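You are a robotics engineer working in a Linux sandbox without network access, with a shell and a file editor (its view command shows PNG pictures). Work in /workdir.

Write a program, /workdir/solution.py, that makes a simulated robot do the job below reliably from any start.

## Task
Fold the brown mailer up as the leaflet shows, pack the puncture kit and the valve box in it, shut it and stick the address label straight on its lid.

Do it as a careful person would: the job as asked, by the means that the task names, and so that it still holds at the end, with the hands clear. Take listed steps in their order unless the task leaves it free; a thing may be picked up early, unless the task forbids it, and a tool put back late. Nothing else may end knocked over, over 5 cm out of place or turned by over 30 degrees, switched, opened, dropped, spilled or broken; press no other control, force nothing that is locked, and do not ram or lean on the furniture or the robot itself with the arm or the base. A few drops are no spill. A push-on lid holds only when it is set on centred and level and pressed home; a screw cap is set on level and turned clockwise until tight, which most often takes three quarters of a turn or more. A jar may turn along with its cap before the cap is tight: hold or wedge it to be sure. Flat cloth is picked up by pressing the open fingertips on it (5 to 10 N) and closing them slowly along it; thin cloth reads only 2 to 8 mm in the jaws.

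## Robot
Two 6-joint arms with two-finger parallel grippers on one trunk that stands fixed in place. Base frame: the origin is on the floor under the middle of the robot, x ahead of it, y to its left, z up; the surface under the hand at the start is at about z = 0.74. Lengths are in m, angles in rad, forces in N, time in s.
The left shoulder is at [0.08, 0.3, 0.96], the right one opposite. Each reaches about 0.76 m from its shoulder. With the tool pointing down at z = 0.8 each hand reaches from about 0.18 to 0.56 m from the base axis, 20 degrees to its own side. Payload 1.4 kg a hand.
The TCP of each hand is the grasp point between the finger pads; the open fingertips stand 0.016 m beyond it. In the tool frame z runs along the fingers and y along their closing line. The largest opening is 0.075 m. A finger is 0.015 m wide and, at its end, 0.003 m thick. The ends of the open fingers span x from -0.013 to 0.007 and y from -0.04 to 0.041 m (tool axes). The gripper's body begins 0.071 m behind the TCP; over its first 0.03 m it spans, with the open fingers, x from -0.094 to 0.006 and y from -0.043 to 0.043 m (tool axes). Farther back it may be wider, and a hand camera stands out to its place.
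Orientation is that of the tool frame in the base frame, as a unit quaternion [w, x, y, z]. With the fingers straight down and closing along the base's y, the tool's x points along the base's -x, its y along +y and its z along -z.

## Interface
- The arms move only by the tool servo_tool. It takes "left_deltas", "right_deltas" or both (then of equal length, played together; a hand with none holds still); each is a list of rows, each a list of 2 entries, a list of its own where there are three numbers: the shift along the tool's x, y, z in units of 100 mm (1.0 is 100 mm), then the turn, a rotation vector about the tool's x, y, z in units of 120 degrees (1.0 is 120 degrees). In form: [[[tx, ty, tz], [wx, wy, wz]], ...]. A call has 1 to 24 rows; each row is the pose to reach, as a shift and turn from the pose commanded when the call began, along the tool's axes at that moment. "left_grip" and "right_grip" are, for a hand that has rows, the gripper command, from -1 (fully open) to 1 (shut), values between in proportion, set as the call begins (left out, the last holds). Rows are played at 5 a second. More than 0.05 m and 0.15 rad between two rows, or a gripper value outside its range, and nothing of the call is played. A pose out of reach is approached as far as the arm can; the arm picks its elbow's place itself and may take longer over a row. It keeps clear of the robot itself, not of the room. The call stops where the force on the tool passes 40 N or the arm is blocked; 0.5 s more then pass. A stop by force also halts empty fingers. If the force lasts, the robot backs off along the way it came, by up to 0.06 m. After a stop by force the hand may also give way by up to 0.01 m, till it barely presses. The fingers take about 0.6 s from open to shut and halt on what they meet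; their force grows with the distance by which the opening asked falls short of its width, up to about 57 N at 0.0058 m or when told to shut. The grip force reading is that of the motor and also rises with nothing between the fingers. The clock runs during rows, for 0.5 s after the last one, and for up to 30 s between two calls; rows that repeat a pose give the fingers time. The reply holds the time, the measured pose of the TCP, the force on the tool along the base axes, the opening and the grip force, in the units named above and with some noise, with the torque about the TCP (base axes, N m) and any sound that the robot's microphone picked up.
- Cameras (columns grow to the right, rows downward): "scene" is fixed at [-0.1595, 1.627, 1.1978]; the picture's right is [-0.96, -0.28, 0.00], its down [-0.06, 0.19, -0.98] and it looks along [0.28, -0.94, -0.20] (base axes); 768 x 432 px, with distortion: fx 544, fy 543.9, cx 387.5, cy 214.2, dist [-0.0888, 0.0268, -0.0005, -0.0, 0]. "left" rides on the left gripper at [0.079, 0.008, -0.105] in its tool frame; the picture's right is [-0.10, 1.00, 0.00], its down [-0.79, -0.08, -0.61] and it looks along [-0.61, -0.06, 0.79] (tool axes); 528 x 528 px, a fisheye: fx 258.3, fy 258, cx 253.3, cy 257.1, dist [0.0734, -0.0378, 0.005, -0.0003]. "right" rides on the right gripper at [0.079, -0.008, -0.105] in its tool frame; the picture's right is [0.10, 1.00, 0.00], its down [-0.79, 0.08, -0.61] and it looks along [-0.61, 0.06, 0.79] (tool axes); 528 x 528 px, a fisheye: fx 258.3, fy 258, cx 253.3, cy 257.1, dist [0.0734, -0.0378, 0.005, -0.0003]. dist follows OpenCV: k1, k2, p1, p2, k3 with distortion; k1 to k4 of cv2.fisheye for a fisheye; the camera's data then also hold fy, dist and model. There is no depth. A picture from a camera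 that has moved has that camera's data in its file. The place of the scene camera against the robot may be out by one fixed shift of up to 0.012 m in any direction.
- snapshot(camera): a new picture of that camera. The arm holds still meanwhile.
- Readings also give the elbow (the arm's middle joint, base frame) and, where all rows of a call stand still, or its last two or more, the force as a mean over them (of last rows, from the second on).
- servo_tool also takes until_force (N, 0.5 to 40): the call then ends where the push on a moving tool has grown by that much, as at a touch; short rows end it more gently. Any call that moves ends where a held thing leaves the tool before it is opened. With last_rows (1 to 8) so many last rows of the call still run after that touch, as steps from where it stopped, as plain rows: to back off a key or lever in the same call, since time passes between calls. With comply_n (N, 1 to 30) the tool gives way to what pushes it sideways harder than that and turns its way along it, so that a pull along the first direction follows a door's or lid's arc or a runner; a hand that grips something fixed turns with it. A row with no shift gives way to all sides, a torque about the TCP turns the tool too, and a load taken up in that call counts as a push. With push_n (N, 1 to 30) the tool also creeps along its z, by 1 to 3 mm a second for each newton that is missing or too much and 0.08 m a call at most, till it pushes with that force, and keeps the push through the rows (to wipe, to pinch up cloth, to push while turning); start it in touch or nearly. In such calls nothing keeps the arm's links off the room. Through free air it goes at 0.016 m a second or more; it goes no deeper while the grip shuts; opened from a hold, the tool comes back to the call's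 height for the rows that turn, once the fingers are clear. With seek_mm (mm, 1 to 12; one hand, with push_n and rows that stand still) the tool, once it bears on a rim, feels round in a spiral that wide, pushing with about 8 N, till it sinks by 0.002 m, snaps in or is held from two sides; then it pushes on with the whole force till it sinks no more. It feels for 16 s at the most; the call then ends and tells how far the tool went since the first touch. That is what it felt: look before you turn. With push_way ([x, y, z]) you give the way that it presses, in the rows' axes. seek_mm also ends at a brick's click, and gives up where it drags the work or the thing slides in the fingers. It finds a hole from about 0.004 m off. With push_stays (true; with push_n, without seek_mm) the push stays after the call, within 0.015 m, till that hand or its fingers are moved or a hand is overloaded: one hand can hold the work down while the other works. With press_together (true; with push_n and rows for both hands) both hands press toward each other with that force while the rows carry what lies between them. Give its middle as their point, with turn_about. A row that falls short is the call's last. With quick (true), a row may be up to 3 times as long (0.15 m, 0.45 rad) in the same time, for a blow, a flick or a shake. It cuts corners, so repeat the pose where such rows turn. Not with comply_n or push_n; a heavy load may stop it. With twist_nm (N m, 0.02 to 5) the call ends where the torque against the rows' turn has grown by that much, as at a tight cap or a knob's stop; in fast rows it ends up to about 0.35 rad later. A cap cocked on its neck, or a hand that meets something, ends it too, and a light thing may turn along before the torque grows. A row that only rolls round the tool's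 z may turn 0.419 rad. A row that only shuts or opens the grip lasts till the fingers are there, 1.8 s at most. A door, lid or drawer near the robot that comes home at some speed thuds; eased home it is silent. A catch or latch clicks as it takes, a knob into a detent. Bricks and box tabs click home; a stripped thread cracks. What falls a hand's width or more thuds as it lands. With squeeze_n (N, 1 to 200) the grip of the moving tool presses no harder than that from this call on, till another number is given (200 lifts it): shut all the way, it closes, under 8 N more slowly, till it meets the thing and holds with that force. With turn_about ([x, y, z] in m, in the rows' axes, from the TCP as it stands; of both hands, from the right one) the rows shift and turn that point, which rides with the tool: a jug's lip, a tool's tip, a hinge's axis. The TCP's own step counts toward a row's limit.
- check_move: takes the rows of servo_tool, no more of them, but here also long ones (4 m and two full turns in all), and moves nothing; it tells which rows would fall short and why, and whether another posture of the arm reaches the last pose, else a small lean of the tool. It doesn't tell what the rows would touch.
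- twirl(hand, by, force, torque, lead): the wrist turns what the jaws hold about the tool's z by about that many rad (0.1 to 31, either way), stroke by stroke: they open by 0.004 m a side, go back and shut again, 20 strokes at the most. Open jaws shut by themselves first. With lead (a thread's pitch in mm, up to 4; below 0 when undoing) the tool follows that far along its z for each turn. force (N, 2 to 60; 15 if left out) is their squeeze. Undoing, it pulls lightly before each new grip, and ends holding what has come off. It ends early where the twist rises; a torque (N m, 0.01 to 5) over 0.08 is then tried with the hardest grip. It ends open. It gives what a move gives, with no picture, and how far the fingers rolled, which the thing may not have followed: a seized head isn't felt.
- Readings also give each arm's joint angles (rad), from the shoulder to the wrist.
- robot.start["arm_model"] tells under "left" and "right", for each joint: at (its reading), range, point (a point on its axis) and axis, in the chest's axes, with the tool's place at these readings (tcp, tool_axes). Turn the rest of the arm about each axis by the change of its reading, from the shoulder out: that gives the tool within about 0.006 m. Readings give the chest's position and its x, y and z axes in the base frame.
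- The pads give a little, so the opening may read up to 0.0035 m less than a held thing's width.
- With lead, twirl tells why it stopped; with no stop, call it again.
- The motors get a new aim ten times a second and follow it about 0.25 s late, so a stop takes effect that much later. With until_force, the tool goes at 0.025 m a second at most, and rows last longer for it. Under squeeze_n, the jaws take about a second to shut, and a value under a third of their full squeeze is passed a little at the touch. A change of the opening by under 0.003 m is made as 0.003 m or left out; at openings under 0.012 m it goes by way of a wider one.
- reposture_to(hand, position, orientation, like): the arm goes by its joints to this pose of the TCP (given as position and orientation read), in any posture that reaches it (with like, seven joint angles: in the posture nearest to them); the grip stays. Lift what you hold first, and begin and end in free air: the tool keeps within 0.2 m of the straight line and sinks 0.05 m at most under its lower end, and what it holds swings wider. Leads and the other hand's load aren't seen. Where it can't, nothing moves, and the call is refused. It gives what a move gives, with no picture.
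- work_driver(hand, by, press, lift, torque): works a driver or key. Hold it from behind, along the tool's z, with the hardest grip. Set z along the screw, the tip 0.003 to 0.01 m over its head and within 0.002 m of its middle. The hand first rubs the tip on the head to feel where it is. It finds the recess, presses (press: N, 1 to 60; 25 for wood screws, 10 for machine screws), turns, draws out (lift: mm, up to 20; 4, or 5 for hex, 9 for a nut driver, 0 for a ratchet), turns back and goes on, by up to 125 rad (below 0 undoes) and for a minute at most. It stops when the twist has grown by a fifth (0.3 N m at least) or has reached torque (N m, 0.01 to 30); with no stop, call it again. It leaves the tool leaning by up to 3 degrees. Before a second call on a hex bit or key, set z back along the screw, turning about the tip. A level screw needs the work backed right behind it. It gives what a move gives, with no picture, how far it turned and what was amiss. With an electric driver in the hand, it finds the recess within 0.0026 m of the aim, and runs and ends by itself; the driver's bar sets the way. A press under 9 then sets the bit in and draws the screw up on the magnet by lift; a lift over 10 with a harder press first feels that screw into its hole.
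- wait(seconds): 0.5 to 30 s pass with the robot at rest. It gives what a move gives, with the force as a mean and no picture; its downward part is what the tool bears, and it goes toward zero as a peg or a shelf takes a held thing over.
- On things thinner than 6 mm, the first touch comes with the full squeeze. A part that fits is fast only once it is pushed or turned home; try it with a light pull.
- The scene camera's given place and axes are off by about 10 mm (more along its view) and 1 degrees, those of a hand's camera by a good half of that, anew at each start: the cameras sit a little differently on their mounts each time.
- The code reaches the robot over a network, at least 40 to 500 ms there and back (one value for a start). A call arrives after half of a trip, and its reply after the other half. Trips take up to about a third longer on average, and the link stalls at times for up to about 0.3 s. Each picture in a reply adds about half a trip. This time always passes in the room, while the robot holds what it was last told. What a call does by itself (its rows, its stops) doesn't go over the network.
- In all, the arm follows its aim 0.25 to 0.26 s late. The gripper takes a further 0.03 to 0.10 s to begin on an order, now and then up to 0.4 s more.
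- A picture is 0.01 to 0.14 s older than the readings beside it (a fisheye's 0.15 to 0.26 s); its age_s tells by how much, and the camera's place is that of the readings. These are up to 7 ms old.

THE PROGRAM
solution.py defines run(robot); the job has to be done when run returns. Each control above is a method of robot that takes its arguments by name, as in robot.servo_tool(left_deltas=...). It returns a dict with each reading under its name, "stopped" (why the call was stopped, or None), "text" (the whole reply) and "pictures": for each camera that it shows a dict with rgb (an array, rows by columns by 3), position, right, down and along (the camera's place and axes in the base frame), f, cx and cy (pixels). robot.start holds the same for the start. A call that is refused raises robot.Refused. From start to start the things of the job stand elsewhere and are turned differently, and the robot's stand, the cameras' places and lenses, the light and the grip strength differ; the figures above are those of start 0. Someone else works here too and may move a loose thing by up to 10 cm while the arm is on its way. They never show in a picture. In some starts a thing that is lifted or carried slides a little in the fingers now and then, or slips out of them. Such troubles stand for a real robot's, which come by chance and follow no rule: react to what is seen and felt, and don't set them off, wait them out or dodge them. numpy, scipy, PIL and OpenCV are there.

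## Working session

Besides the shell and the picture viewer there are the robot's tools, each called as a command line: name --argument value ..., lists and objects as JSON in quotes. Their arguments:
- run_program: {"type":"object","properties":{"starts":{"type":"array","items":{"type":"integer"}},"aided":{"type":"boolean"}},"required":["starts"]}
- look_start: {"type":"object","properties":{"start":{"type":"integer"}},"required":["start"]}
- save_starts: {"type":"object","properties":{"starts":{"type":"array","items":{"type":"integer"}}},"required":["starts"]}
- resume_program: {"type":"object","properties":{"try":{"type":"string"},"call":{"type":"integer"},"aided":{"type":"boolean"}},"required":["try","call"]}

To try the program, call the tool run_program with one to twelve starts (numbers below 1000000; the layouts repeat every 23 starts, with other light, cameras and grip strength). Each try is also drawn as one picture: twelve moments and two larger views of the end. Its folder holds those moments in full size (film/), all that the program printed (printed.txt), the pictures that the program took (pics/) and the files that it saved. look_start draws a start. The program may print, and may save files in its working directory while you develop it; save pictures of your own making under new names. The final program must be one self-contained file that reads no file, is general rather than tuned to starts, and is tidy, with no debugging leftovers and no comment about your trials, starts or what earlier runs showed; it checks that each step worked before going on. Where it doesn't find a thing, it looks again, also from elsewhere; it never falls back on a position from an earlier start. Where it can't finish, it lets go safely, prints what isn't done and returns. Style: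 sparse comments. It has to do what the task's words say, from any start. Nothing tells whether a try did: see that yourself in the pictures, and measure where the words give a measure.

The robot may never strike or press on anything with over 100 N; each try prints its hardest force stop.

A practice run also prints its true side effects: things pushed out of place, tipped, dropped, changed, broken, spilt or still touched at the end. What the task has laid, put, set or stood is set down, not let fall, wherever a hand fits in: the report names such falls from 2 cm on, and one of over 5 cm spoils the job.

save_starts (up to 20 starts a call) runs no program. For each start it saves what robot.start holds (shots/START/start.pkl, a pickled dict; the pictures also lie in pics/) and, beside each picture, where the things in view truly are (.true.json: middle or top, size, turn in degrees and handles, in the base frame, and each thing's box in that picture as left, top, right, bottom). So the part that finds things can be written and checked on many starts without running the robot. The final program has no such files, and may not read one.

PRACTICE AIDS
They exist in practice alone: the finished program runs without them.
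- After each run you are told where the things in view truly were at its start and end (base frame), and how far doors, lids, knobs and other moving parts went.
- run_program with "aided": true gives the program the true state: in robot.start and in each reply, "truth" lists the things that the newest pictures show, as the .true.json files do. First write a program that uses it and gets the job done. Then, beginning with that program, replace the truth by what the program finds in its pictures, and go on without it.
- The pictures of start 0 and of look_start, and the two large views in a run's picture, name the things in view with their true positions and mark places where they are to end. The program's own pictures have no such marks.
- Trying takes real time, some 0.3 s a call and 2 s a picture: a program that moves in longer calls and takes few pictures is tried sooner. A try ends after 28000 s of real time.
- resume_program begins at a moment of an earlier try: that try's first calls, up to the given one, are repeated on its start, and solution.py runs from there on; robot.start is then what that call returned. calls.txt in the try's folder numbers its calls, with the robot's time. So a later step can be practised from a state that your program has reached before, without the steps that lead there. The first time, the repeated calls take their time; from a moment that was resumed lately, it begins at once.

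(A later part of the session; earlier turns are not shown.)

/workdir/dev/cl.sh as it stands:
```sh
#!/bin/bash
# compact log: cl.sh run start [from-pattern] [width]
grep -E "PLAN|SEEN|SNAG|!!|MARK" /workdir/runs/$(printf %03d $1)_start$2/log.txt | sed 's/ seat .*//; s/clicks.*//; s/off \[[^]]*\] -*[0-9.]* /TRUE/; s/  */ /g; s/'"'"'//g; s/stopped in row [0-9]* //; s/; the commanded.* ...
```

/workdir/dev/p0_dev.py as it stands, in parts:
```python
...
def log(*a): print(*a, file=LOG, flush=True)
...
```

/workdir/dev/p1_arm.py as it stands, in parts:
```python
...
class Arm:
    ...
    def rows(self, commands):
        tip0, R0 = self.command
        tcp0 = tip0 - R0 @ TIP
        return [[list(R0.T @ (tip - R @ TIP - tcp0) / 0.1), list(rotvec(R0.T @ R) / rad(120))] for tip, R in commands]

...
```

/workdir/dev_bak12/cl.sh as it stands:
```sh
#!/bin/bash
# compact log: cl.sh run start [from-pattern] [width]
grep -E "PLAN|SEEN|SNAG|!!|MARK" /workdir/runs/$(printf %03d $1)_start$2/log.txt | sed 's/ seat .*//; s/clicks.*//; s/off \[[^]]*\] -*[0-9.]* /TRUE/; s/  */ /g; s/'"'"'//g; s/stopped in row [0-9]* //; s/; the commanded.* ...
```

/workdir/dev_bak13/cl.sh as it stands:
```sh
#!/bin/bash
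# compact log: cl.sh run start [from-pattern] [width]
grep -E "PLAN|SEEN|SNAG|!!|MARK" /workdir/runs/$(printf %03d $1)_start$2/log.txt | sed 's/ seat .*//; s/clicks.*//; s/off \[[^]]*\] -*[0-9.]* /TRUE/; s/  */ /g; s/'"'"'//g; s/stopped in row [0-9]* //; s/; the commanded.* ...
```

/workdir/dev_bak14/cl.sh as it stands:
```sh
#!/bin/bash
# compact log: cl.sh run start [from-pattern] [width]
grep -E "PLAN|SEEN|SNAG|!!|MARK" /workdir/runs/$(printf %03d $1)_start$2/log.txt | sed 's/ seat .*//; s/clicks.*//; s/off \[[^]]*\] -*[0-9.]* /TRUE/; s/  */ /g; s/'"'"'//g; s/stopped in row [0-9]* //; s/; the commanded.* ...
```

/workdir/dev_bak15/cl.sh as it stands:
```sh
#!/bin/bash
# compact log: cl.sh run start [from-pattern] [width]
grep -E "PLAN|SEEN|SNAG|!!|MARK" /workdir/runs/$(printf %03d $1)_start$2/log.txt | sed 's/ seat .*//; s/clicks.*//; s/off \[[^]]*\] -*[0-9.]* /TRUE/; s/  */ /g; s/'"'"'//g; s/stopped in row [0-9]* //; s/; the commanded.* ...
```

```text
truly, parts that move: brown mailer right lid wing turns from 90 (shut) to 0 (open) degrees: 0 at the start, 0 to 117.6 on the way, 54.3 at the end; brown mailer lid turns from 90 (shut) to 0 (open) degrees: -0 at the start, -0.8 to 7.6 on the way, -0.8 at the end; brown mailer right front ear turns from 90 (shut) to 0 (open) degrees: -0 at the start, -2 to 156.5 on the way, 92.5 at the end; brown mailer tuck flap turns from 90 (shut) to 0 (open) degrees: -0 at the start, -2.5 to -0 on the way, -1.4 at the end; brown mailer right inner wall turns from 90 (shut) to 0 (open) degrees: 0 at the start, 0 to 119.8 on the way, 30.2 at the end; brown mailer right wall top turns from 90 (shut) to 0 (open) degrees: 0 at the start, -11.3 to 58.2 on the way, -1.3 at the end; brown mailer right back ear turns from 90 (shut) to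 0 (open) degrees: 0 at the start, -34.3 to 148.4 on the way, 84.2 at the end; brown mailer back wall turns from 90 (shut) to 0 (open) degrees: -0 at the start, -0 to 149.5 on the way, 75.3 at the end
trying again: moved puncture kit
trying again: snag the side won't roll
trying again: snag the side won't roll
trying again: snag the side won't roll
trying again: snag the side won't roll
trying again: snag the right hand can't reach [0.5 0.  1. ]
trying again: snag the side won't roll
FAILED GiveUp("the mailer doesn't look as it should")

start 71: the program ran to its end; ended at 2237 s after 848 calls; force stops 0; side effects: spares valves was dropped, not set down; valve box was let fall 9 cm into its place; picture: runs/085_start71/film.png
truly, at the start (base frame, m): brown mailer middle [0.443, 0.106, 0.741], turned -68.0 degrees; puncture kit middle [0.391, 0.404, 0.748], turned -130.0 degrees; brown mailer inside top [0.446, 0.107, 0.743], turned -68.0 degrees; valve box middle [0.532, 0.401, 0.748], turned -53.0 degrees; address label middle [0.329, -0.149, 0.815], turned -68.0 degrees; brown mailer left inner wall middle [0.379, 0.266, 0.741], turned to 0.0 degrees (shut 90.0, open 0.0); brown mailer left wall top middle [0.39, 0.238, 0.741], turned to 0.0 degrees (shut 90.0, open 0.0); brown mailer left outer wall middle [0.402, 0.209, 0.741], turned to 0.0 degrees (shut 90.0, open 0.0); label feeder middle [0.354, -0.139, 0.777], turned -68.0 degrees; brown mailer left front ear middle [0.321, 0.173, 0.741], turned to -0.0 degrees (shut 90.0, open 0.0); brown mailer front wall middle [0.36, 0.073, 0.741], turned to 0.0 degrees (shut 90.0, open 0.0); brown mailer right front ear middle [0.401, -0.026, 0.741], turned to -0.0 degrees (shut 90.0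, open 0.0); brown mailer left back ear middle [0.485, 0.238, 0.741], turned to 0.0 degrees (shut 90.0, open 0.0); brown mailer right outer wall middle [0.483, 0.003, 0.741], turned to 0.0 degrees (shut 90.0, open 0.0); brown mailer right wall top middle [0.495, -0.026, 0.741], turned to 0.0 degrees (shut 90.0, open 0.0); brown mailer left lid wing middle [0.574, 0.257, 0.741], turned to 0.0 degrees (shut 90.0, open 0.0)
truly, at the end (base frame, m): brown mailer middle [0.377, 0.05, 0.741], turned -89.0 degrees; address label middle [0.375, 0.033, 0.796], turned -89.0 degrees; brown mailer left wall top middle [0.376, 0.13, 0.797], turned to 89.1 degrees (shut 90.0, open 0.0); label feeder middle [0.354, -0.139, 0.777], turned -68.0 degrees; brown mailer left outer wall middle [0.375, 0.134, 0.769], turned to 89.5 degrees (shut 90.0, open 0.0); brown mailer left inner wall middle [0.376, 0.127, 0.77], turned to 90.2 degrees (shut 90.0, open 0.0); brown mailer left lid wing middle [0.375, 0.12, 0.774], turned to 97.3 degrees (shut 90.0, open 0.0); brown mailer lid middle [0.377, 0.05, 0.794], turned to 91.1 degrees (shut 90.0, open 0.0); brown mailer front wall middle [0.315, 0.049, 0.769], turned to 89.3 degrees (shut 90.0, open 0.0); brown mailer right wall top middle [0.378, -0.03, 0.796], turned to 92.6 degrees (shut 90.0, open 0.0); brown mailer right outer wall middle [0.378, -0.033, 0.769], turned to 89.5 degrees (shut 90.0, open 0.0); brown mailer back wall middle [0.438, 0.051, 0.769], turned to 91.1 degrees (shut 90.0, open 0.0); brown mailer right inner wall middle [0.378, -0.026, 0.769], turned to 86.7 degrees (shut 90.0, open 0.0); brown mailer right lid wing middle [0.377, -0.019, 0.774], turned to 97.5 degrees (shut 90.0, open 0.0)
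truly, parts that move: brown mailer left inner wall turns from 90 (shut) to 0 (open) degrees: 0 at the start, 0 to 108.3 on the way, 90.2 at the end; brown mailer left wall top turns from 90 (shut) to 0 (open) degrees: 0 at the start, 0 to 99.4 on the way, 89.1 at the end; brown mailer left outer wall turns from 90 (shut) to 0 (open) degrees: 0 at the start, 0 to 90.5 on the way, 89.5 at the end; brown mailer left front ear turns from 90 (shut) to 0 (open) degrees: -0 at the start, -9.8 to 153.4 on the way, 89.5 at the end; brown mailer front wall turns from 90 (shut) to 0 (open) degrees: 0 at the start, 0 to 139.3 on the way, 89.3 at the end; brown mailer right front ear turns from 90 (shut) to 0 (open) degrees: -0 at the start, -9.8 to 162.4 on the way, 89.5 at the end; brown mailer left back ear turns from 90 (shut) to 0 (open) degrees: 0 at the start, -74.4 to 149.7 on the way, 89.5 at the end; brown mailer right outer wall turns from 90 (shut) to 0 (open) degrees: 0 at the start, 0 to 90.6 on the way, 89.5 at the end
trying again: snag stopped in row 15 (left hand): the held thing left the tool; the commanded pose is now the measured one
done 30 [] [17.3 -0.2  0. ]
```

```bash
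cd /workdir/dev; ./cl.sh 85 65 . 200 | head -24; grep -n "wing_r=" ../runs/085_start65/log.txt | head -8 | cut -c1-220
```

```text
cal@31 aside puncture kit 9 aside puncture kit 9 |SNAG Moved puncture kit =>  0.99 [455.8 25.2 153.6] {} TRUE{} 
m1@64 Slide 30.0  =>  0.99 [470.7 69.1 170.7] {} TRUE{} 
m2@86 Prise front 24.5 l =>  0.99 [471.5 69.6 170.9] {front: 10} TRUE{} 
m3@104 Tilt back 24.8 l =>  0.98 [470.7 69.8 171.3] {back: 30, rock: 30} TRUE{} 
m4@137 Flatten rock 27.9 l =>  0.94 [470.3 68.9 170.6] {front: 13, back: 33, rock: -1} TRUE{} 
m5@151 Front front 25.4 l =>  0.92 [472.9 65.1 168. ] {front: 79, wing_r: -2} TRUE{} 
m6@182 Back back 12.2 r =>  0.96 [474. 66.2 168.6] {back: 90, back_ear_r: -16, front_ear_l: -2, back_ear_l: -14} TRUE{} 
m7@218 Carry 29.1  =>  0.97 [437.9 47.8 238.2] {front: 75, back: 87} TRUE{} 
m8@240 Ear front_ear_l 25.0 l =>  0.97 [438.9 48.5 238.4] {front: 72, front_ear_l: 91} TRUE{} 
m9@271 Ear front_ear_r 14.1 r =>  0.97 [438.7 48.7 238.3] {front: 70, front_ear_r: 92} TRUE{} 
m10@301 Carry 30.0  =>  0.97 [419.1 39.6 269.6] {} TRUE{lid: (-2, 1)} 
m11@319 Ear back_ear_l 19.5 l =>  0.96 [419.3 38.8 269.5] {back: 80, back_ear_l: 87} TRUE{lid: (-2, 1)} 
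m12@352 Carry 30.0  =>  0.96 [372.2 41.8 270.5] {} TRUE{} 
m13@370 Ear back_ear_r 10.7 r =>  0.93 [381. 47.1 275.9] {front: 68, back: 73, back_ear_r: 84, wing_r: 68} TRUE{} 
m14@402 Pinch back_ear_l 5.2 l =>  0.93 [381. 46.6 277.2] {back: 91} TRUE{} 
m15@422 Roll inner_r 17.3 r |SNAG Snag the side wont roll =>  0.94 [374.2 52.9 277.3] {front: 75, back: 75, back_ear_r: 86, outer_r: 37, top_r: 53, wing_r: 62} TRUE{front: (75, 79)} 
m16@463 Pinch back_ear_l 3.5 l =>  0.94 [376.7 50.4 279. ] {front: 80, back: 89, front_ear_r: 91, inner_r: 5} TRUE{top_r: (54, 21), inner_r: (5, 34)} 
m17@480 Roll inner_r 18.5 r |SNAG Snag the side wont roll | !! (right hand): the held thing left the tool =>  0.95 [363.4 56.4 275.8] {back: 75, front_ear_r: 95, outer_r: 48, top_r: 52, inner_r: 14, w
m18@522 Pinch back_ear_l -3.7 l =>  0.96 [363. 55.6 276.4] {back: 87, front_ear_r: 91, outer_r: 44, top_r: 49, inner_r: 24, wing_r: 63} TRUE{outer_r: (44, 50), top_r: (49, 5), inner_r: (24, 62)} 
m19@540 Pinch tuck 28.7 l =>  0.92 [359.4 55.3 277.1] {back: 78, top_r: 42, inner_r: 30} TRUE{inner_r: (30, 62)} 
m20@562 Roll inner_r 13.6 r |SNAG Snag the side wont roll =>  0.96 [344.9 62.6 274. ] {back: 76, back_ear_r: 84, outer_r: 46, inner_r: 35} TRUE{outer_r: (46, 51), top_r: (42, 7), inner_r: (35, 66)} 
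m21@596 Pinch back_ear_l -3.9 l =>  0.95 [345.8 60.7 275.3] {back: 91, back_ear_r: 90, top_r: 39, inner_r: 37, back_ear_l: 79} TRUE{back_ear_r: (90, 87), outer_r: (45, 50), top_r: (39, 7), inner_r: (3
m22@616 Carry 30.0  =>  0.94 [415.5 53.6 270.8] {back: 88, back_ear_r: 87, top_r: 36, inner_r: 40} TRUE{outer_r: (46, 50), top_r: (36, 7), inner_r: (40, 66), wing_r: (66, 63)} 
m23@634 Roll inner_r 16.5 r |SNAG Snag the side wont roll =>  0.87 [410.3 74. 267.6] {back: 82, front_ear_r: 86, back_ear_r: 84, top_r: 30, inner_r: 43, wing_r: 69, front_ear_l: 88, back_ear_l: 81} TR
369:197 r [ 81.2 141.1  70.2] e [-0.9 -6.   7.6] F [ 0.  1. -2.] g 0.0/42 w[-1.3  0.4  0.7] wing_r=2 lid=2 back=56
371:198 r [ 79.7 120.9  80.3] e [ 8.   0.4 -2.9] F [ 1.  1. -2.] g 0.0/42 w[ 0.7 -1.   1.4] wing_r=4 lid=3 back=65
373:199 r [57.6 80.9 95.5] e [ 3.3 -0.4  0.1] F [1. 3. 0.] g 0.0/42  wing_r=5 lid=6 back=82
375:200 r [36.8 47.5 86. ] e [0.6 1.3 1.4] F [-0.  4.  1.] g 0.0/42  wing_r=2 back=100
385:206 r [ 71.9 120.6  81.6] e [ 0.2  0.1 -1.6] F [-0. -3. -1.] g 0.0/42  mailer=(477, 65, 742, 168, 0) wing_r=1 back_ear_r=-17 lid=2 back=89 back_ear_l=-17
691:386 r [111.2  32.2  23.9] e [18.7  5.6 -5.6] F [ 7.  0. -2.] g 0.0/42 w[-0.8 -2.1 -4.9] mailer=(380, 43, 741, -85, 0) back_ear_r=51 wing_r=28
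693:387 r [76.  27.3 31.2] e [0.9 2.6 2.3] F [ 3. -1.  0.] g 0.0/42 w[-0.1 -0.1 -1.9] mailer=(381, 44, 741, -85, 0) back_ear_r=94 back=83 wing_r=84
695:388 r [57.  39.4 33.9] e [-1.4  9.7  7.8] F [ 4. -2. -0.] g 0.0/42 w[ 1.3  0.9 -1.6] back_ear_r=120 back=79 wing_r=106
```

```bash
cd /workdir/dev; sed -n '/^class Move/,/^class Crease/p' p5_steps.py; grep -n "left the tool" -B14 -A6 ../runs/085_start71/log.txt | cut -c1-200 | grep -v route | tail -32
```

```text
class Move(Step):
    """A small box is taken by its long sides and set down at one of the spots (centre, axes, cost), given in the mailer's frame."""
    need, LIFT = 0.008, 19
    # The hand's pitch, how far off the box's middle it grips (mm), and by how much its jaws are askew.
    PLAIN, AWKWARD = list(product((-15, 0, 15, 30), (0, -12), [0])), list(product((-30, -15, 0, 15), (-22, 0, 22), (-20, 0, 20)))

    def __init__(self, state, name, block, spots, height, grips):
        self.name, self.block, self.height = name, block, height
        self.lying = self.spot(state, *block.pose)
        ways = [Grip(spot, flip, *grip) for spot, flip, grip in product(spots, (0, 180), grips)]
        keys = stacked([stacked([self.at_start(way, 50), self.at_start(way), self.at_end(way, height), self.at_end(way, wider=8)]) for way in ways])
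        room = 6 * MM + 2 * from_card(hand_balls(*keys[:3]), [state], skip=3).min(1)
        costs = [way.spot[2] + 1e-4 * abs(way.along) + 4e-4 * abs(way.skew) for way in ways]
        self.offer(ways, keys, [state] * 4, np.minimum(room, 0.03) - costs, len(ways))

    @staticmethod
    def spot(state, x, y, yaw, cost=0):
        return rz(-state[2]) @ vec(x - state[0], y - state[1], 8 * MM), rz(yaw - state[2]), cost

    def key(self, way, centre, R, gap, push=0):
        tip = centre + R @ vec(way.along, 0, 6 * np.sin(rad(abs(way.pitch))) - 6) * MM
        return Key(tip, R @ tool(way.skew, way.pitch), gap, wrench(-push * UP))

    def at_start(self, way, lift=0):
        return self.key(way, self.lying[0] + lift * MM * UP, self.lying[1] @ rz(rad(way.flip)), WIDE)

    def at_end(self, way, lift=0, wider=0, push=0):
        centre, R, _ = way.spot
        return self.key(way, centre + lift * MM * (UP - R[:, 0] / 5), R, 2 * self.block.half[1] + wider * MM, push)

    def frames(self, pose):
        """Wherever the mailer might be put, the box stays where it is."""
        return np.array([self.states[0][:3]] * 2 + [pose[:3]] * 2)

    def best(self, room, pose, least=-1):
        return super().best(room.without(self.name), pose, least)

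    def sight(self, job, view, within=0.03):
        """Find the box in a view from close by; it is to be where it is believed."""
        block, believed = find_box([view], self.name, job.room.table), job.room.blocks[self.name]
        if block is None:
            raise Missing(self.name)
        block.yaw = believed.yaw + wrap(2 * (block.yaw - believed.yaw)) / 2
        job.room.blocks[self.name] = block
        log("  sight", self.name, (block.pose - believed.pose) * (1e3, 1e3, deg(1)))  # DEV
        if travel(block.pose, believed.pose) > within:
            raise Moved(self.name)
        self.block, self.lying = block, self.spot(job.state, *block.pose)

    def in_hand(self, job, arm, way, gripped):
        """The way, corrected for where along the jaws the box now sits; gripped is the view when they shut on it."""
        view, block = job.eyes.view(arm, cargo=True), copy(self.block)
        view.p, view.R = gripped.p, gripped.R
        share = block.trace(view, box_colour(view, self.name), 0.05, (20, 12, 8, 5, 3), 2 * MM)
        slid = (block.centre - self.block.centre) @ rz(self.block.yaw + rad(way.flip))[:, 0] / MM
        log("  in hand", share, slid)  # DEV
        self.check_grip(arm, way)
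        return way._replace(along=way.along - slid * (share > 0.5))

    def check_grip(self, arm, way):
        if not -7 < (arm.gap - 2 * self.block.half[1]) / MM < 7 + abs(way.skew) / 2:
            raise Missing(self.name)

    def reach(self, job, arm, way):
        """Bring the open jaws down round the box, once it is seen to lie still and to leave them room."""
        planned = self.block.pose
        self.sight(job, job.approach(arm, self.at_start(way, 50)))
        self.sight(job, job.eyes.view(arm), 0.012)
        low = inverse(arm.side, *placed(self.at_start(way, 10), job.state))
        if travel(planned, self.block.pose) > 0.008 and job.room.without(self.name).clearance(arm, low, WIDE) < 0:
            raise Moved(self.name)
        for lift in (30, 15, 0):
            job.follow(arm, [self.at_start(way, lift)], 0.04)
            job.body.settle(arm)
            if norm(arm.tip - arm.aim[0]) > 7 * MM:
                job.follow(arm, [self.at_start(way, 50)], 0.04)
                raise Snag(f"something is in the way of the {self.name}")

    def do(self, job, arm, way, seat):
        self.reach(job, arm, way)
        job.squeeze(arm, 9)
        self.check_grip(arm, way)
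        gripped = job.eyes.view(arm)
        arm.cargo, arm.taken = (job.room.blocks.pop(self.name).frame() - arm.aim[0]) @ arm.aim[1], arm.aim
        job.follow(arm, [self.at_start(way, self.LIFT)], 0.04, 1)
        job.bring(arm, self.at_end(way, self.height), 0.14)
        way = self.in_hand(job, arm, way, gripped)
        job.follow(arm, [self.at_end(way, self.height - 5)], 0.03, 1)
        job.body.settle(arm, within=1.5 * MM)
        job.follow(arm, [self.at_end(way, 10), self.at_end(way, push=2)], 0.04, 1)
        job.unclasp(arm, arm.gap / MM + 9)
        centre, R = placed(Key(*way.spot[:2], 0, 0), job.state)
        job.room.blocks[self.name] = Block(*centre[:2], np.arctan2(R[1, 0], R[0, 0]), 2 * self.block.half)
        job.follow(arm, [self.at_end(way, max(self.height, 50), 9)], 0.05)
        job.unclasp(arm, 75)
        self.sight(job, job.eyes.view(arm))


class Pack(Move):
    """A box goes into one half of the mailer, the hand leaning off the side wall and the lid."""
    spots = [(0.42, 0.08, -90)]

    def __init__(self, state, name, block, x):
        spot = vec(x, 6, 15) * MM, rz(np.pi / 2) @ rx(rad(-10 * np.sign(x))), 0
        super().__init__(state, name, block, [spot], 80, product((20, 25, 30, 35), (0, -12), [0]))


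class Crease(Pinch):
766-432 r [78.5  7.9 15.4] e [-0.5 -1.7 -2.5] F [-1.  1.  0.] g 10.1/6  inner_r=109.1 top_r=69.4
767-433 r [77.8  9.8 17.3] e [-1.2  0.2 -0.6] F [-0. -1.  4.] g 10.1/6  mailer=(494, 188, 741, -67, 0)
768-434 r [77.1 12.5 16.4] e [-1.9  2.9  2.6] F [ 0.  0. 11.] g 10.1/6  inner_r=109.4
769-435 r [78.5  8.1 13. ] e [-0.5 -1.5 -2.9] F [-1.  1. -0.] g 9.3/1  mailer=(494, 188, 743, -68, 1) inner_r=104.9 front=87 top_r=75.3
770:   !! stopped in row 6 (right hand): the held thing left the tool; the commanded pose is now the measured one ['stopped in row 6 (right hand): the held thing left the tool; the commanded pose is n
771-436 l [  3.8 -63.3  30.9] e [ 3.8 -0.3  2.4] F [-1. -1. 15.] g 2.6/22 w[ 0.3 -2.2 -0.6] 
772-436 r [79.3  8.1 13.1] e [ 0.3 -1.5 -2.8] F [-0. -0. -1.] g 9.3/2  
773-437 r [79.3  8.  13.3] e [ 0.3 -1.6 -2.5] F [-0.  1. -1.] g 14.5/0  mailer=(494, 188, 742, -68, 0) inner_r=102.5 front=86 top_r=76.5
774-438 r [80.2  7.4 18.3] e [ 1.2 -2.2 -9.6] F [-2.  4. -2.] g 14.5/0  inner_r=102.2 top_r=76.8
775-439 r [79.3  8.  20.9] e [ 0.3 -1.6 -7. ] F [ 0. -0.  0.] g 9.3/2  inner_r=102.6 top_r=77.7
776-440 r [79.2  9.3 18.8] e [ 0.2 -0.3  1. ] F [-1.  1.  5.] g 9.6/4  mailer=(494, 188, 741, -68, 0) inner_r=99.6 top_r=80.8 back=88
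--
1013-590 l [-289.9   56.8   55.1] e [0.3 0.3 0.1] F [ 1. -1.  0.] g 75.1/0  
1014-  box valve box 13.21365285776479
1015-  sight valve box [ 0.4 -0.7 -0.2]
1016-591 snap left 
1017-  box valve box 13.223416496756464
1018-  sight valve box [-0.  0. -0.]
1019-592 l [-289.4   57.9   35.4] e [0.1 0.9 0.4] F [-0. -1.  1.] g 75.1/0  
1020-593 l [-288.7   57.8   20.8] e [0.8 0.8 0.8] F [-0. -0.  1.] g 75.1/0  
1021-594 l [-288.5   57.4    5.4] e [1.  0.4 0.4] F [-1.  0.  2.] g 75.1/0  
1022-595 l [-288.9   58.3    4.5] e [ 0.6  1.3 -0.5] F [-1. -0.  2.] g 44.1/11  box=(484, 440, 748, 16, 0)
1023-596 snap left 
1024-597 l [-288.6   58.1   21.7] e [ 0.9  1.1 -2.3] F [-1. -2. -1.] g 44.1/12  box=(483, 440, 765, 16, 0)
1026-598 l [-38.1  -8.2  92.6] e [-3.5  1.8  0.6] F [0. 0. 0.] g 26.4/0  mailer=(424, 155, 741, -92, 0) box=(413, 185, 751, 2, 180)
1027:   !! stopped in row 15 (left hand): the held thing left the tool; the commanded pose is now the measured one ['stopped in row 15 (left hand): the held thing left the tool; the commanded pose is 
1028:SNAG Snag stopped in row 15 (left hand): the held thing left the tool; the commanded pose is now the measured one
1030-599 l [-289.8   58.    26.1] e [-0.3  1.1  1.1] F [-0. -2.  1.] g 0.0/3  
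1031-600 l [-287.3   51.5    3.1] e [ 2.2 -5.5 -1.9] F [ 0. -1.  6.] g 0.0/3  
1032-601 l [-259.4   59.2    6.1] e [30.1  2.2  1.1] F [ 7. -2. 10.] g 73.9/0 w[ 0.6 -5.5 -2.3] 
1033-602 l [-259.3   59.1    6.1] e [30.3  2.2  1.1] F [ 9. -1. 10.] g 73.9/0 w[ 0.6 -5.6 -2.3] 
1034-603 l [-279.9   28.    61.1] e [-0.3  2.  -0.2] F [-1.  3. -0.] g 74.8/0  
```

```bash
cd /workdir/dev; awk '/MARK m13 /,/MARK m14 /' ../runs/085_start65/log.txt | cut -c1-200 | head -50; sed -n 1024,1060p ../runs/085_start71/log.txt | cut -c1-200; grep -n "left the tool" -B8 -A12 ../runs/085_start47/log.txt | cut -c1-200 | grep -A22 "kit=\|box=" | head -60
```

```text
MARK m13 370
PLAN Ear back_ear_r 10.7 right 90/0/30 120/40/30 120/40/15 120/40/15 seat [-23.   5.   5.] (120, 20, -15)
   route [0, 1] cost 0.42 tight [ 79.9 115.3] 
371 r [ 382.  -105.4  232.3] e [1.1 0.  2.3] F [-0. -1. -1.] g 0.0/42  
   route [0, 12, 1] cost 0.51 tight [115.1   9.7] 
372 l [-21.1   4.4  16.9] e [ 2.2 -0.2  1.9] F [-0.  0.  1.] g 0.0/44  
373 l [-26.1   4.   13. ] e [-2.8 -0.6 -2. ] F [-0. -0.  2.] g 0.0/45  
374 l [-23.2   4.7  13.4] e [ 0.1  0.1 -1.6] F [-2. -1.  1.] g 0.0/44  
375 snap left 
  fit 0.95 [161] off [-1.1  2.3] 0.4 {}
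376 l [-22.3   5.9  14.9] e [ 1.   1.2 -0.1] F [-1. -1.  1.] g 0.0/44  
377 l [-19.1   8.    7.9] e [4.2 3.4 2.9] F [-1. -0. 17.] g 0.0/44  
   route [0, 36, 24, 1] cost 1.02 tight [115.3   6.3] 
378 r [145.5  51.7 233.9] e [ 25.9 -49.6 214.3] F [ 3. -5. -2.] g 0.0/42 w[ 29.1 -21.7  18.7] 
379 r [120.3 101.5  18.4] e [ 0.7  0.3 -1.2] F [-1.  4. -1.] g 0.0/42  
380 snap right 
  fit 0.90 [83] off [-1.7  2. ] 0.3 {}
381 r [120.4 101.5  19. ] e [ 0.8  0.3 -0.6] F [-0.  4. -1.] g 0.0/41  
382 r [119.3  88.4   8.8] e [ 2.3 -1.4 -2.1] F [-0.  4. -0.] g 0.0/42  back_ear_r=-11
383 r [126.3  69.   12.6] e [ 2.1 -1.3 -1.3] F [-1.  4. -1.] g 0.0/42  back_ear_r=7 back=84
    bear 1.0
384 r [121.2  54.4  20.6] e [-0.9  2.4  1.5] F [ 1.  2. -2.] g 0.0/41  back_ear_r=25 back=92
    bear 1.0
385 r [110.4  36.9  23.9] e [ 0.8  1.8 -1.4] F [ 1.  3. -2.] g 0.0/42  back_ear_r=48 back=91
    bear 1.3
386 r [111.2  32.2  23.9] e [18.7  5.6 -5.6] F [ 7.  0. -2.] g 0.0/42 w[-0.8 -2.1 -4.9] mailer=(380, 43, 741, -85, 0) back_ear_r=51 wing_r=28
    bear 1.8
387 r [76.  27.3 31.2] e [0.9 2.6 2.3] F [ 3. -1.  0.] g 0.0/42 w[-0.1 -0.1 -1.9] mailer=(381, 44, 741, -85, 0) back_ear_r=94 back=83 wing_r=84
    bear 4.8
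388 r [57.  39.4 33.9] e [-1.4  9.7  7.8] F [ 4. -2. -0.] g 0.0/42 w[ 1.3  0.9 -1.6] back_ear_r=120 back=79 wing_r=106
    bear 5.0
389 r [45.3 59.1 33.3] e [ 0.2 18.3 11.7] F [ 4. -3.  0.] g 0.0/42 w[ 2.6  1.1 -2.1] back_ear_r=148 back=72 wing_r=118 lid=-1
    bear 4.1
390 r [44.3 57.7 32.7] e [-0.7 16.9 11.2] F [ 2. -1.  2.] g 0.0/42 w[ 2.4  1.  -2.1] back_ear_r=145 wing_r=117
    bear 1.7
392 r [93.6 25.4 28.3] e [ 1.  -1.2 -1.2] F [-1.  1. -1.] g 0.0/42  back_ear_r=84 back=73 wing_r=67
393 r [111.9  10.   58.9] e [-0.4  1.7 -0.1] F [-1.  1.  0.] g 0.0/42  
   route [0, 1] cost 0.39 tight [ 26.6 115.3] 
394 r [ 380.4 -104.8  230.1] e [-0.1 -0.4  0.1] F [-0. -0. -1.] g 0.0/42  lid=0
395 l [-25.5  -4.3  30.5] e [-0.8  3.2 -1.7] F [ 1.  2. -1.] g 0.0/44  
   route [0, 1] cost 0.20 tight [26.9 55. ] 
396 l [ -9.9  -3.3 176.1] e [ 1.1  1.7 -2.4] F [-1.  2. -1.] g 0.0/44  
397 snap left 
   route [0, 1] cost 0.45 tight [ 55.  115.3] 
398 l [-300.6  -98.   229.1] e [-1.2  2.8 -0.9] F [ 0.  0. -1.] g 0.0/44  
   route [0, 1] cost 0.52 tight [115.3  52.2] 
399 r [205.3  21.5 224.2] e [224.   22.1  45.8] F [ 2. -3. -1.] g 0.0/42 w[ -5.  -11.2 -53.4] 
400 r [-15.7   0.1 180.9] e [3.  0.8 2.5] F [ 3. -3. -1.] g 0.0/42  
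401 snap right 
  amiss {'wing_r'} 0.8906666666666667
597 l [-288.6   58.1   21.7] e [ 0.9  1.1 -2.3] F [-1. -2. -1.] g 44.1/12  box=(483, 440, 765, 16, 0)
   route [0, 48, 1] cost 0.42 tight [22.  26.1] 
598 l [-38.1  -8.2  92.6] e [-3.5  1.8  0.6] F [0. 0. 0.] g 26.4/0  mailer=(424, 155, 741, -92, 0) box=(413, 185, 751, 2, 180)
   !! stopped in row 15 (left hand): the held thing left the tool; the commanded pose is now the measured one ['stopped in row 15 (left hand): the held thing left the tool; the commanded pose is now t
SNAG Snag stopped in row 15 (left hand): the held thing left the tool; the commanded pose is now the measured one
   route [0, 21, 1] cost 0.42 tight [25.1 23. ] 
599 l [-289.8   58.    26.1] e [-0.3  1.1  1.1] F [-0. -2.  1.] g 0.0/3  
600 l [-287.3   51.5    3.1] e [ 2.2 -5.5 -1.9] F [ 0. -1.  6.] g 0.0/3  
601 l [-259.4   59.2    6.1] e [30.1  2.2  1.1] F [ 7. -2. 10.] g 73.9/0 w[ 0.6 -5.5 -2.3] 
602 l [-259.3   59.1    6.1] e [30.3  2.2  1.1] F [ 9. -1. 10.] g 73.9/0 w[ 0.6 -5.6 -2.3] 
603 l [-279.9   28.    61.1] e [-0.3  2.  -0.2] F [-1.  3. -0.] g 74.8/0  
   route [0, 1] cost 0.32 tight [ 59.3 115.3] 
604 l [-180.1 -148.4  230.2] e [-0.8  1.6  0.2] F [-0. -1. -2.] g 74.8/0  
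   route [0, 1] cost 0.25 tight [116.9  55.2] 
607 l [-149.9   42.1  208.5] e [-0.7 -0.8 -0.3] F [ 2. -2. -1.] g 74.8/0  
608 snap left 
   route [0, 1] cost 0.25 tight [ 55.2 115.3] 
609 l [-179.2 -149.9  230.2] e [0.1 0.1 0.2] F [-2.  1.  1.] g 74.8/0  
   route [0, 1] cost 0.51 tight [115.1  90.3] 
610 r [330.3 -16.4 230.4] e [246.1  15.3 -17.4] F [ 1.  0. -0.] g 40.3/0 w[-23.9 -13.  -67.3] 
611 r [ 83.6 -30.7 248.7] e [-0.7  1.   1. ] F [ 0. -0.  0.] g 40.3/0  
612 snap right 
  amiss set() 0.8935779816513761
613 snap scene 
  SEEN 0.89 [419.  159.9 -90.8] {} off [-5.   4.9] 1.2 {'top_r': (90, 93), 'inner_r': (90, 87)} clicks 4
  box valve box 2.294850574227933
  box valve box 2.294850574227933
MARK m21 613
PLAN Wing wing_r 24.0 right -150/40/-45 -150/40/-45 -150/40/-45 -150/40/-45 seat [(45, 250), 1, 30]
   route [0, 1] cost 0.51 tight [ 90.2 115.3] 
614 r [363.1 -27.3 228.7] e [-138.7  115.1   -1.3] F [-2.  3.  1.] g 40.3/0 w[15.1  9.  70.1] 
615 r [ 501.9 -143.8  229.8] e [ 0.1 -1.4 -0.2] F [0. 2. 0.] g 40.3/0  
   route [0, 16, 1] cost 0.49 tight [115.2  15.2] 
616 l [ 43.9  64.7 230.2] e [-1.1 -0.6  0.3] F [-0.  2.  1.] g 35.7/0  
617 snap left 
  fit 0.72 [229] off [-5.3  5.1] 1.2 {'top_r': (90, 93), 'inner_r': (90, 87)}
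618 l [ 43.7  65.2 229.4] e [-1.3 -0.1 -0.6] F [0. 3. 0.] g 35.7/0  
1095-551 l [-243.6 -201.9    6.4] e [-0.3 -1.3  1.4] F [-0.  1.  1.] g 53.4/7  kit=(211, 389, 748, 39, 0)
1096-552 snap left 
1097-553 l [-245.2 -200.1   20.9] e [-1.9  0.6 -3.1] F [-0.  1. -2.] g 53.4/6  kit=(213, 390, 762, 39, 1)
1098-   route [0, 29, 1] cost 0.29 tight [21. 22.] 
1099-554 l [-242.9 -127.6   32.3] e [-26.8 -80.9   8.3] F [ 0. -0. -0.] g 41.0/0 w[ 0.7 -0.6 18.9] kit=(236, 397, 748, 22, 0)
1100:   !! stopped in row 5 (left hand): the held thing left the tool; the commanded pose is now the measured one ['stopped in row 5 (left hand): the held thing left the tool; the commanded pose is no
1101:SNAG Snag stopped in row 5 (left hand): the held thing left the tool; the commanded pose is now the measured one
1102-   route [0, 1] cost 0.13 tight [28.9 21.5] 
1103-555 l [-243.3 -201.3   24.4] e [ 0.  -0.7 -0.6] F [-1.  3. -2.] g 14.0/0  
1104-556 l [-243.5 -200.8   20.4] e [-0.2 -0.2 15.4] F [-1.  0. 11.] g 0.0/11 w[-1.2 -1.1  0.5] 
1105-557 l [-235.2 -205.4   21.1] e [ 8.1 -4.8 16.1] F [2. 2. 8.] g 74.8/0 w[-2.6 -2.5  1.9] kit=(212, 418, 748, 24, 0)
1106-558 l [-235.3 -205.8   20.9] e [ 8.  -5.1 15.9] F [1. 1. 8.] g 74.8/0 w[-2.7 -2.4  1.9] 
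1107-559 l [-258.6 -171.5   60.8] e [ 1.5  1.3 -0.5] F [-0. -1. -1.] g 75.0/0  kit=(216, 422, 748, 24, 0)
1108-   route [0, 1] cost 0.33 tight [ 57.5 115.3] 
1109-560 l [-174.9 -151.   230.4] e [-0.5 -2.3  0.4] F [-1. -0.  1.] g 75.0/0  
1110-   route [0, 1] cost 0.35 tight [113.5  50.7] 
1111-563 l [ 14.3  32.  279. ] e [-1.6  0.   1.3] F [-1. -2. -1.] g 75.0/0  
1112-564 snap left 
1113-   route [0, 1] cost 0.35 tight [ 50.7 115.3] 
```

```bash
cd /workdir/tmp; cat > t41.py <<'EOF'
import re,glob,numpy as np
R={}
for d in sorted(glob.glob('/workdir/runs/08[245]_start*')):
    ang={}; cur=None
    for l in open(d+'/log.txt'):
        for k,v in re.findall(r'(\w+)=(-?[\d.]+)\b',l): ang[k]=float(v)
        m=re.match(r'PLAN (\w+) (\S+)',l)
        if m:
            cur=None
            if m[1]=='Ear': w=m[2].split('_')[0]; cur=(m[2],w,ang[w],ang['lid'] if 'lid' in ang else 0); rows=[]; R.setdefault(m[2],[]).append((d[-7:],ang[w],rows))
        elif cur and l.startswith('    bear'): rows.append((ang[cur[0]],ang[cur[1]]-cur[2],ang.get('lid',0)-cur[3]))
np.set_printoptions(precision=0,suppress=True,linewidth=200)
for n,rs in R.items():
    a=np.array([r[2] for r in rs if len(r[2])==8]); print(n,len(a),'wall0',np.percentile([r[1] for r in rs],(0,50,100)))
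    print('  ear ',np.median(a[...,0],0))
    for q in (0,10,50,90,100): print('  wall',q,np.percentile(a[...,1],q,axis=0))
    if n[0]=='b': print('  lid',np.percentile(a[...,2],0,axis=0),np.percentile(a[...,2],100,axis=0))
EOF
python3 t41.py; cd /workdir/runs; grep -c "PLAN Pack\|PLAN aside.*(" 0[78]*_start*/log.txt | awk -F: '{s+=$2} END{print "carries",s}'; grep -B2 "SNAG.*left the tool" 0[678]*_start*/log.txt | grep "kit=\|box=" | cut -c1-210
```

```text
front_ear_l 36 wall0 [65. 79. 83.]
  ear  [ 22.  42.  63.  86. 111. 134. 154. 154.]
  wall 0 [ -1.  -7.  -9.  -9.  -9.  -9. -14. -14.]
  wall 10 [ 0. -1. -1. -2. -4. -6. -8. -8.]
  wall 50 [ 0.  0.  0.  0.  0. -2. -5. -5.]
  wall 90 [2. 4. 4. 4. 8. 5. 1. 0.]
  wall 100 [10.  8. 11. 15. 13. 14. 14. 15.]
front_ear_r 36 wall0 [66. 72. 76.]
  ear  [ 18.  40.  63.  86. 112. 134. 154. 155.]
  wall 0 [  0. -11. -11.  -9.  -4.  -6. -10. -10.]
  wall 10 [ 0.  0.  0.  0.  0. -1. -7. -7.]
  wall 50 [ 1.  1.  2.  2.  2.  0. -1. -1.]
  wall 90 [ 6.  8. 10. 14. 14.  5.  2.  2.]
  wall 100 [10. 11. 18. 20. 20. 12.  6.  5.]
back_ear_l 35 wall0 [86. 92. 97.]
  ear  [  0.  20.  42.  73.  99. 124. 149. 150.]
  wall 0 [  0.   0.  -3.  -5.  -5.  -9. -10. -10.]
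  wall 10 [ 0.  0. -3. -4. -5. -7. -9. -9.]
  wall 50 [ 0.  0. -1. -2. -2. -5. -7. -8.]
  wall 90 [ 0.  0.  0.  0.  0. -4. -5. -6.]
  wall 100 [ 0.  1.  1.  1.  0. -3. -4. -5.]
  lid [0. 0. 0. 0. 0. 0. 0. 0.] [0. 0. 0. 1. 1. 1. 1. 1.]
back_ear_r 36 wall0 [78. 84. 91.]
  ear  [  2.  22.  42.  70. 100. 126. 152. 152.]
  wall 0 [-2. -2. -2. -2. -3. -5. -7. -7.]
  wall 10 [ 0.  0.  0.  0. -2. -3. -6. -6.]
  wall 50 [ 0.  0.  0.  0.  0.  0. -3. -3.]
  wall 90 [ 0.  2.  3.  3.  4.  2. -1. -1.]
  wall 100 [ 5. 13. 12. 12.  6.  3.  0.  0.]
  lid [ 0.  0.  0.  0.  0. -1. -2. -2.] [0. 0. 0. 0. 0. 0. 1. 1.]
carries 259
080_start4/log.txt-544 l [-234.7  -35.2   22.5] e [ 2.9 -3.3 -0. ] F [-1.  3. -1.] g 30.0/0 w[ 0.7 -0.3  1.9] kit=(321, 368, 748, 34, 0)
084_start34/log.txt-523 l [-282.1   32.9   96.3] e [-311.6   42.9    4.3] F [-1.  1.  0.] g 24.0/0 w[-0.9  5.8 14.7] kit=(460, 490, 748, -159, 0)
085_start47/log.txt-554 l [-242.9 -127.6   32.3] e [-26.8 -80.9   8.3] F [ 0. -0. -0.] g 41.0/0 w[ 0.7 -0.6 18.9] kit=(236, 397, 748, 22, 0)
085_start71/log.txt-598 l [-38.1  -8.2  92.6] e [-3.5  1.8  0.6] F [0. 0. 0.] g 26.4/0  mailer=(424, 155, 741, -92, 0) box=(413, 185, 751, 2, 180)
```

```bash
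cd /workdir/runs; for d in 085_start65 084_start24; do echo $d; grep -oE "PLAN \w+ \S+|wing_r=-?[0-9]+" $d/log.txt | sed 's/wing_r=//; s/PLAN /\n/' | tr '\n' ' ' | sed 's/  /\n/g' | grep -E " -?[0-9]+" | cut -c1-200 | tail -14; done; grep -n "OUTLINES\|wing" /workdir/dev/p2_eyes.py | head; sed -n 295,312p /workdir/dev/p5_steps.py
```

```text
085_start65
Carry 30.0
Ear back_ear_r 28 84 106 118 117 67
Roll inner_r 106 69 66 61
Roll inner_r 70 113 69 67 64 62
Roll inner_r 110 65 64 63
Carry 30.0
Roll inner_r 79 69
Carry 30.0
Carry 27.5
Carry 26.3
Carry 30.0
Roll inner_r 104 69
Carry 30.0
Roll inner_r 67 64 63 57 54 
084_start24
Ear back_ear_r 45 85 107 125 126 73
Carry 30.0
Roll inner_r 123 73 70
Pinch back_ear_l 69
Roll inner_r 74 73 72
Carry 30.0
Roll inner_r 71
Carry 30.0
Pinch back_ear_l 29
Pinch tuck 30 32
Pinch back_ear_l 25
Roll inner_r 26 29
Carry 30.0
Carry 30.0
130:        "wing": ("lid", 72, [(72, 120), (82, 124), (94, 132.3), (106.8, 149), (117.8, 170), (118, 213), (72, 229.3)]),
145:OUTLINES = [np.array(PANELS[name][3]) * MM for name in NAMES]
152:    along = unit(np.roll(OUTLINES[k], -1, 0) - OUTLINES[k])
154:    return (points @ normal.T - (OUTLINES[k] * normal).sum(1)).max(-1)
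160:    for k, outline in enumerate(OUTLINES):
173:                       for a, b in zip(outline, np.roll(outline, -1, 0))]) for outline in OUTLINES]
202:        for k, outline in enumerate(OUTLINES):
250:        swing = np.cross(self.axis[None], points[:, None] - self.pivot[None])
251:        return np.concatenate([np.broadcast_to(np.eye(3)[:2], (len(points), 2, 3)), swing * MOVES_WITH[panels][..., None],
252:                               -swing[:, [INDEX["back"]]]], 1)
        lower = -np.sign(R[:, 2, 1] + 1e-9)[:, None] * R[..., 1]
        skin = SKIN[:, :1] * R[:, None, :, 0] + SKIN[:, 1:2] * lower[:, None] + SKIN[:, 2:] * R[:, None, :, 2]
        if not self.gap:
            skin = np.concatenate([skin, skin - 2 * SKIN[:, 1:2] * lower[:, None]], 1)
        upper = np.resize(SKIN[:, 2], skin.shape[1]) < -0.02
        end, lead, some = np.tile(point, (len(R), 1)), np.zeros(len(R)), np.arange(len(R))
        for share in (0.8, 0.8, 0.8, 1):
            depth = np.full(skin[some].shape[:2], -0.03)
            for k in map(INDEX.get, self.touched):
                local = (end[some, None] + skin[some] - shape.t[k]) @ shape.R[k]
                depth = np.maximum(depth, np.where(beyond_outline(k, local[..., :2]) < 0, local[..., 2] + CARD / 2 * MM, -1))
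            sunk = np.maximum(depth.max(1), -6 * MM)
            end[some] -= sunk[:, None] * normal
            lead[some] = depth[:, ~upper].max(1) - depth[:, upper].max(1)
            lack = np.maximum(TABLE - end[some, 2] - skin[some, :, 2].min(1), 0)
            end[some] += (share * lack / R[some, 2, 2])[:, None] * R[some, :, 2]
            some = some[lack > 0]
        return end, lower, lead
```

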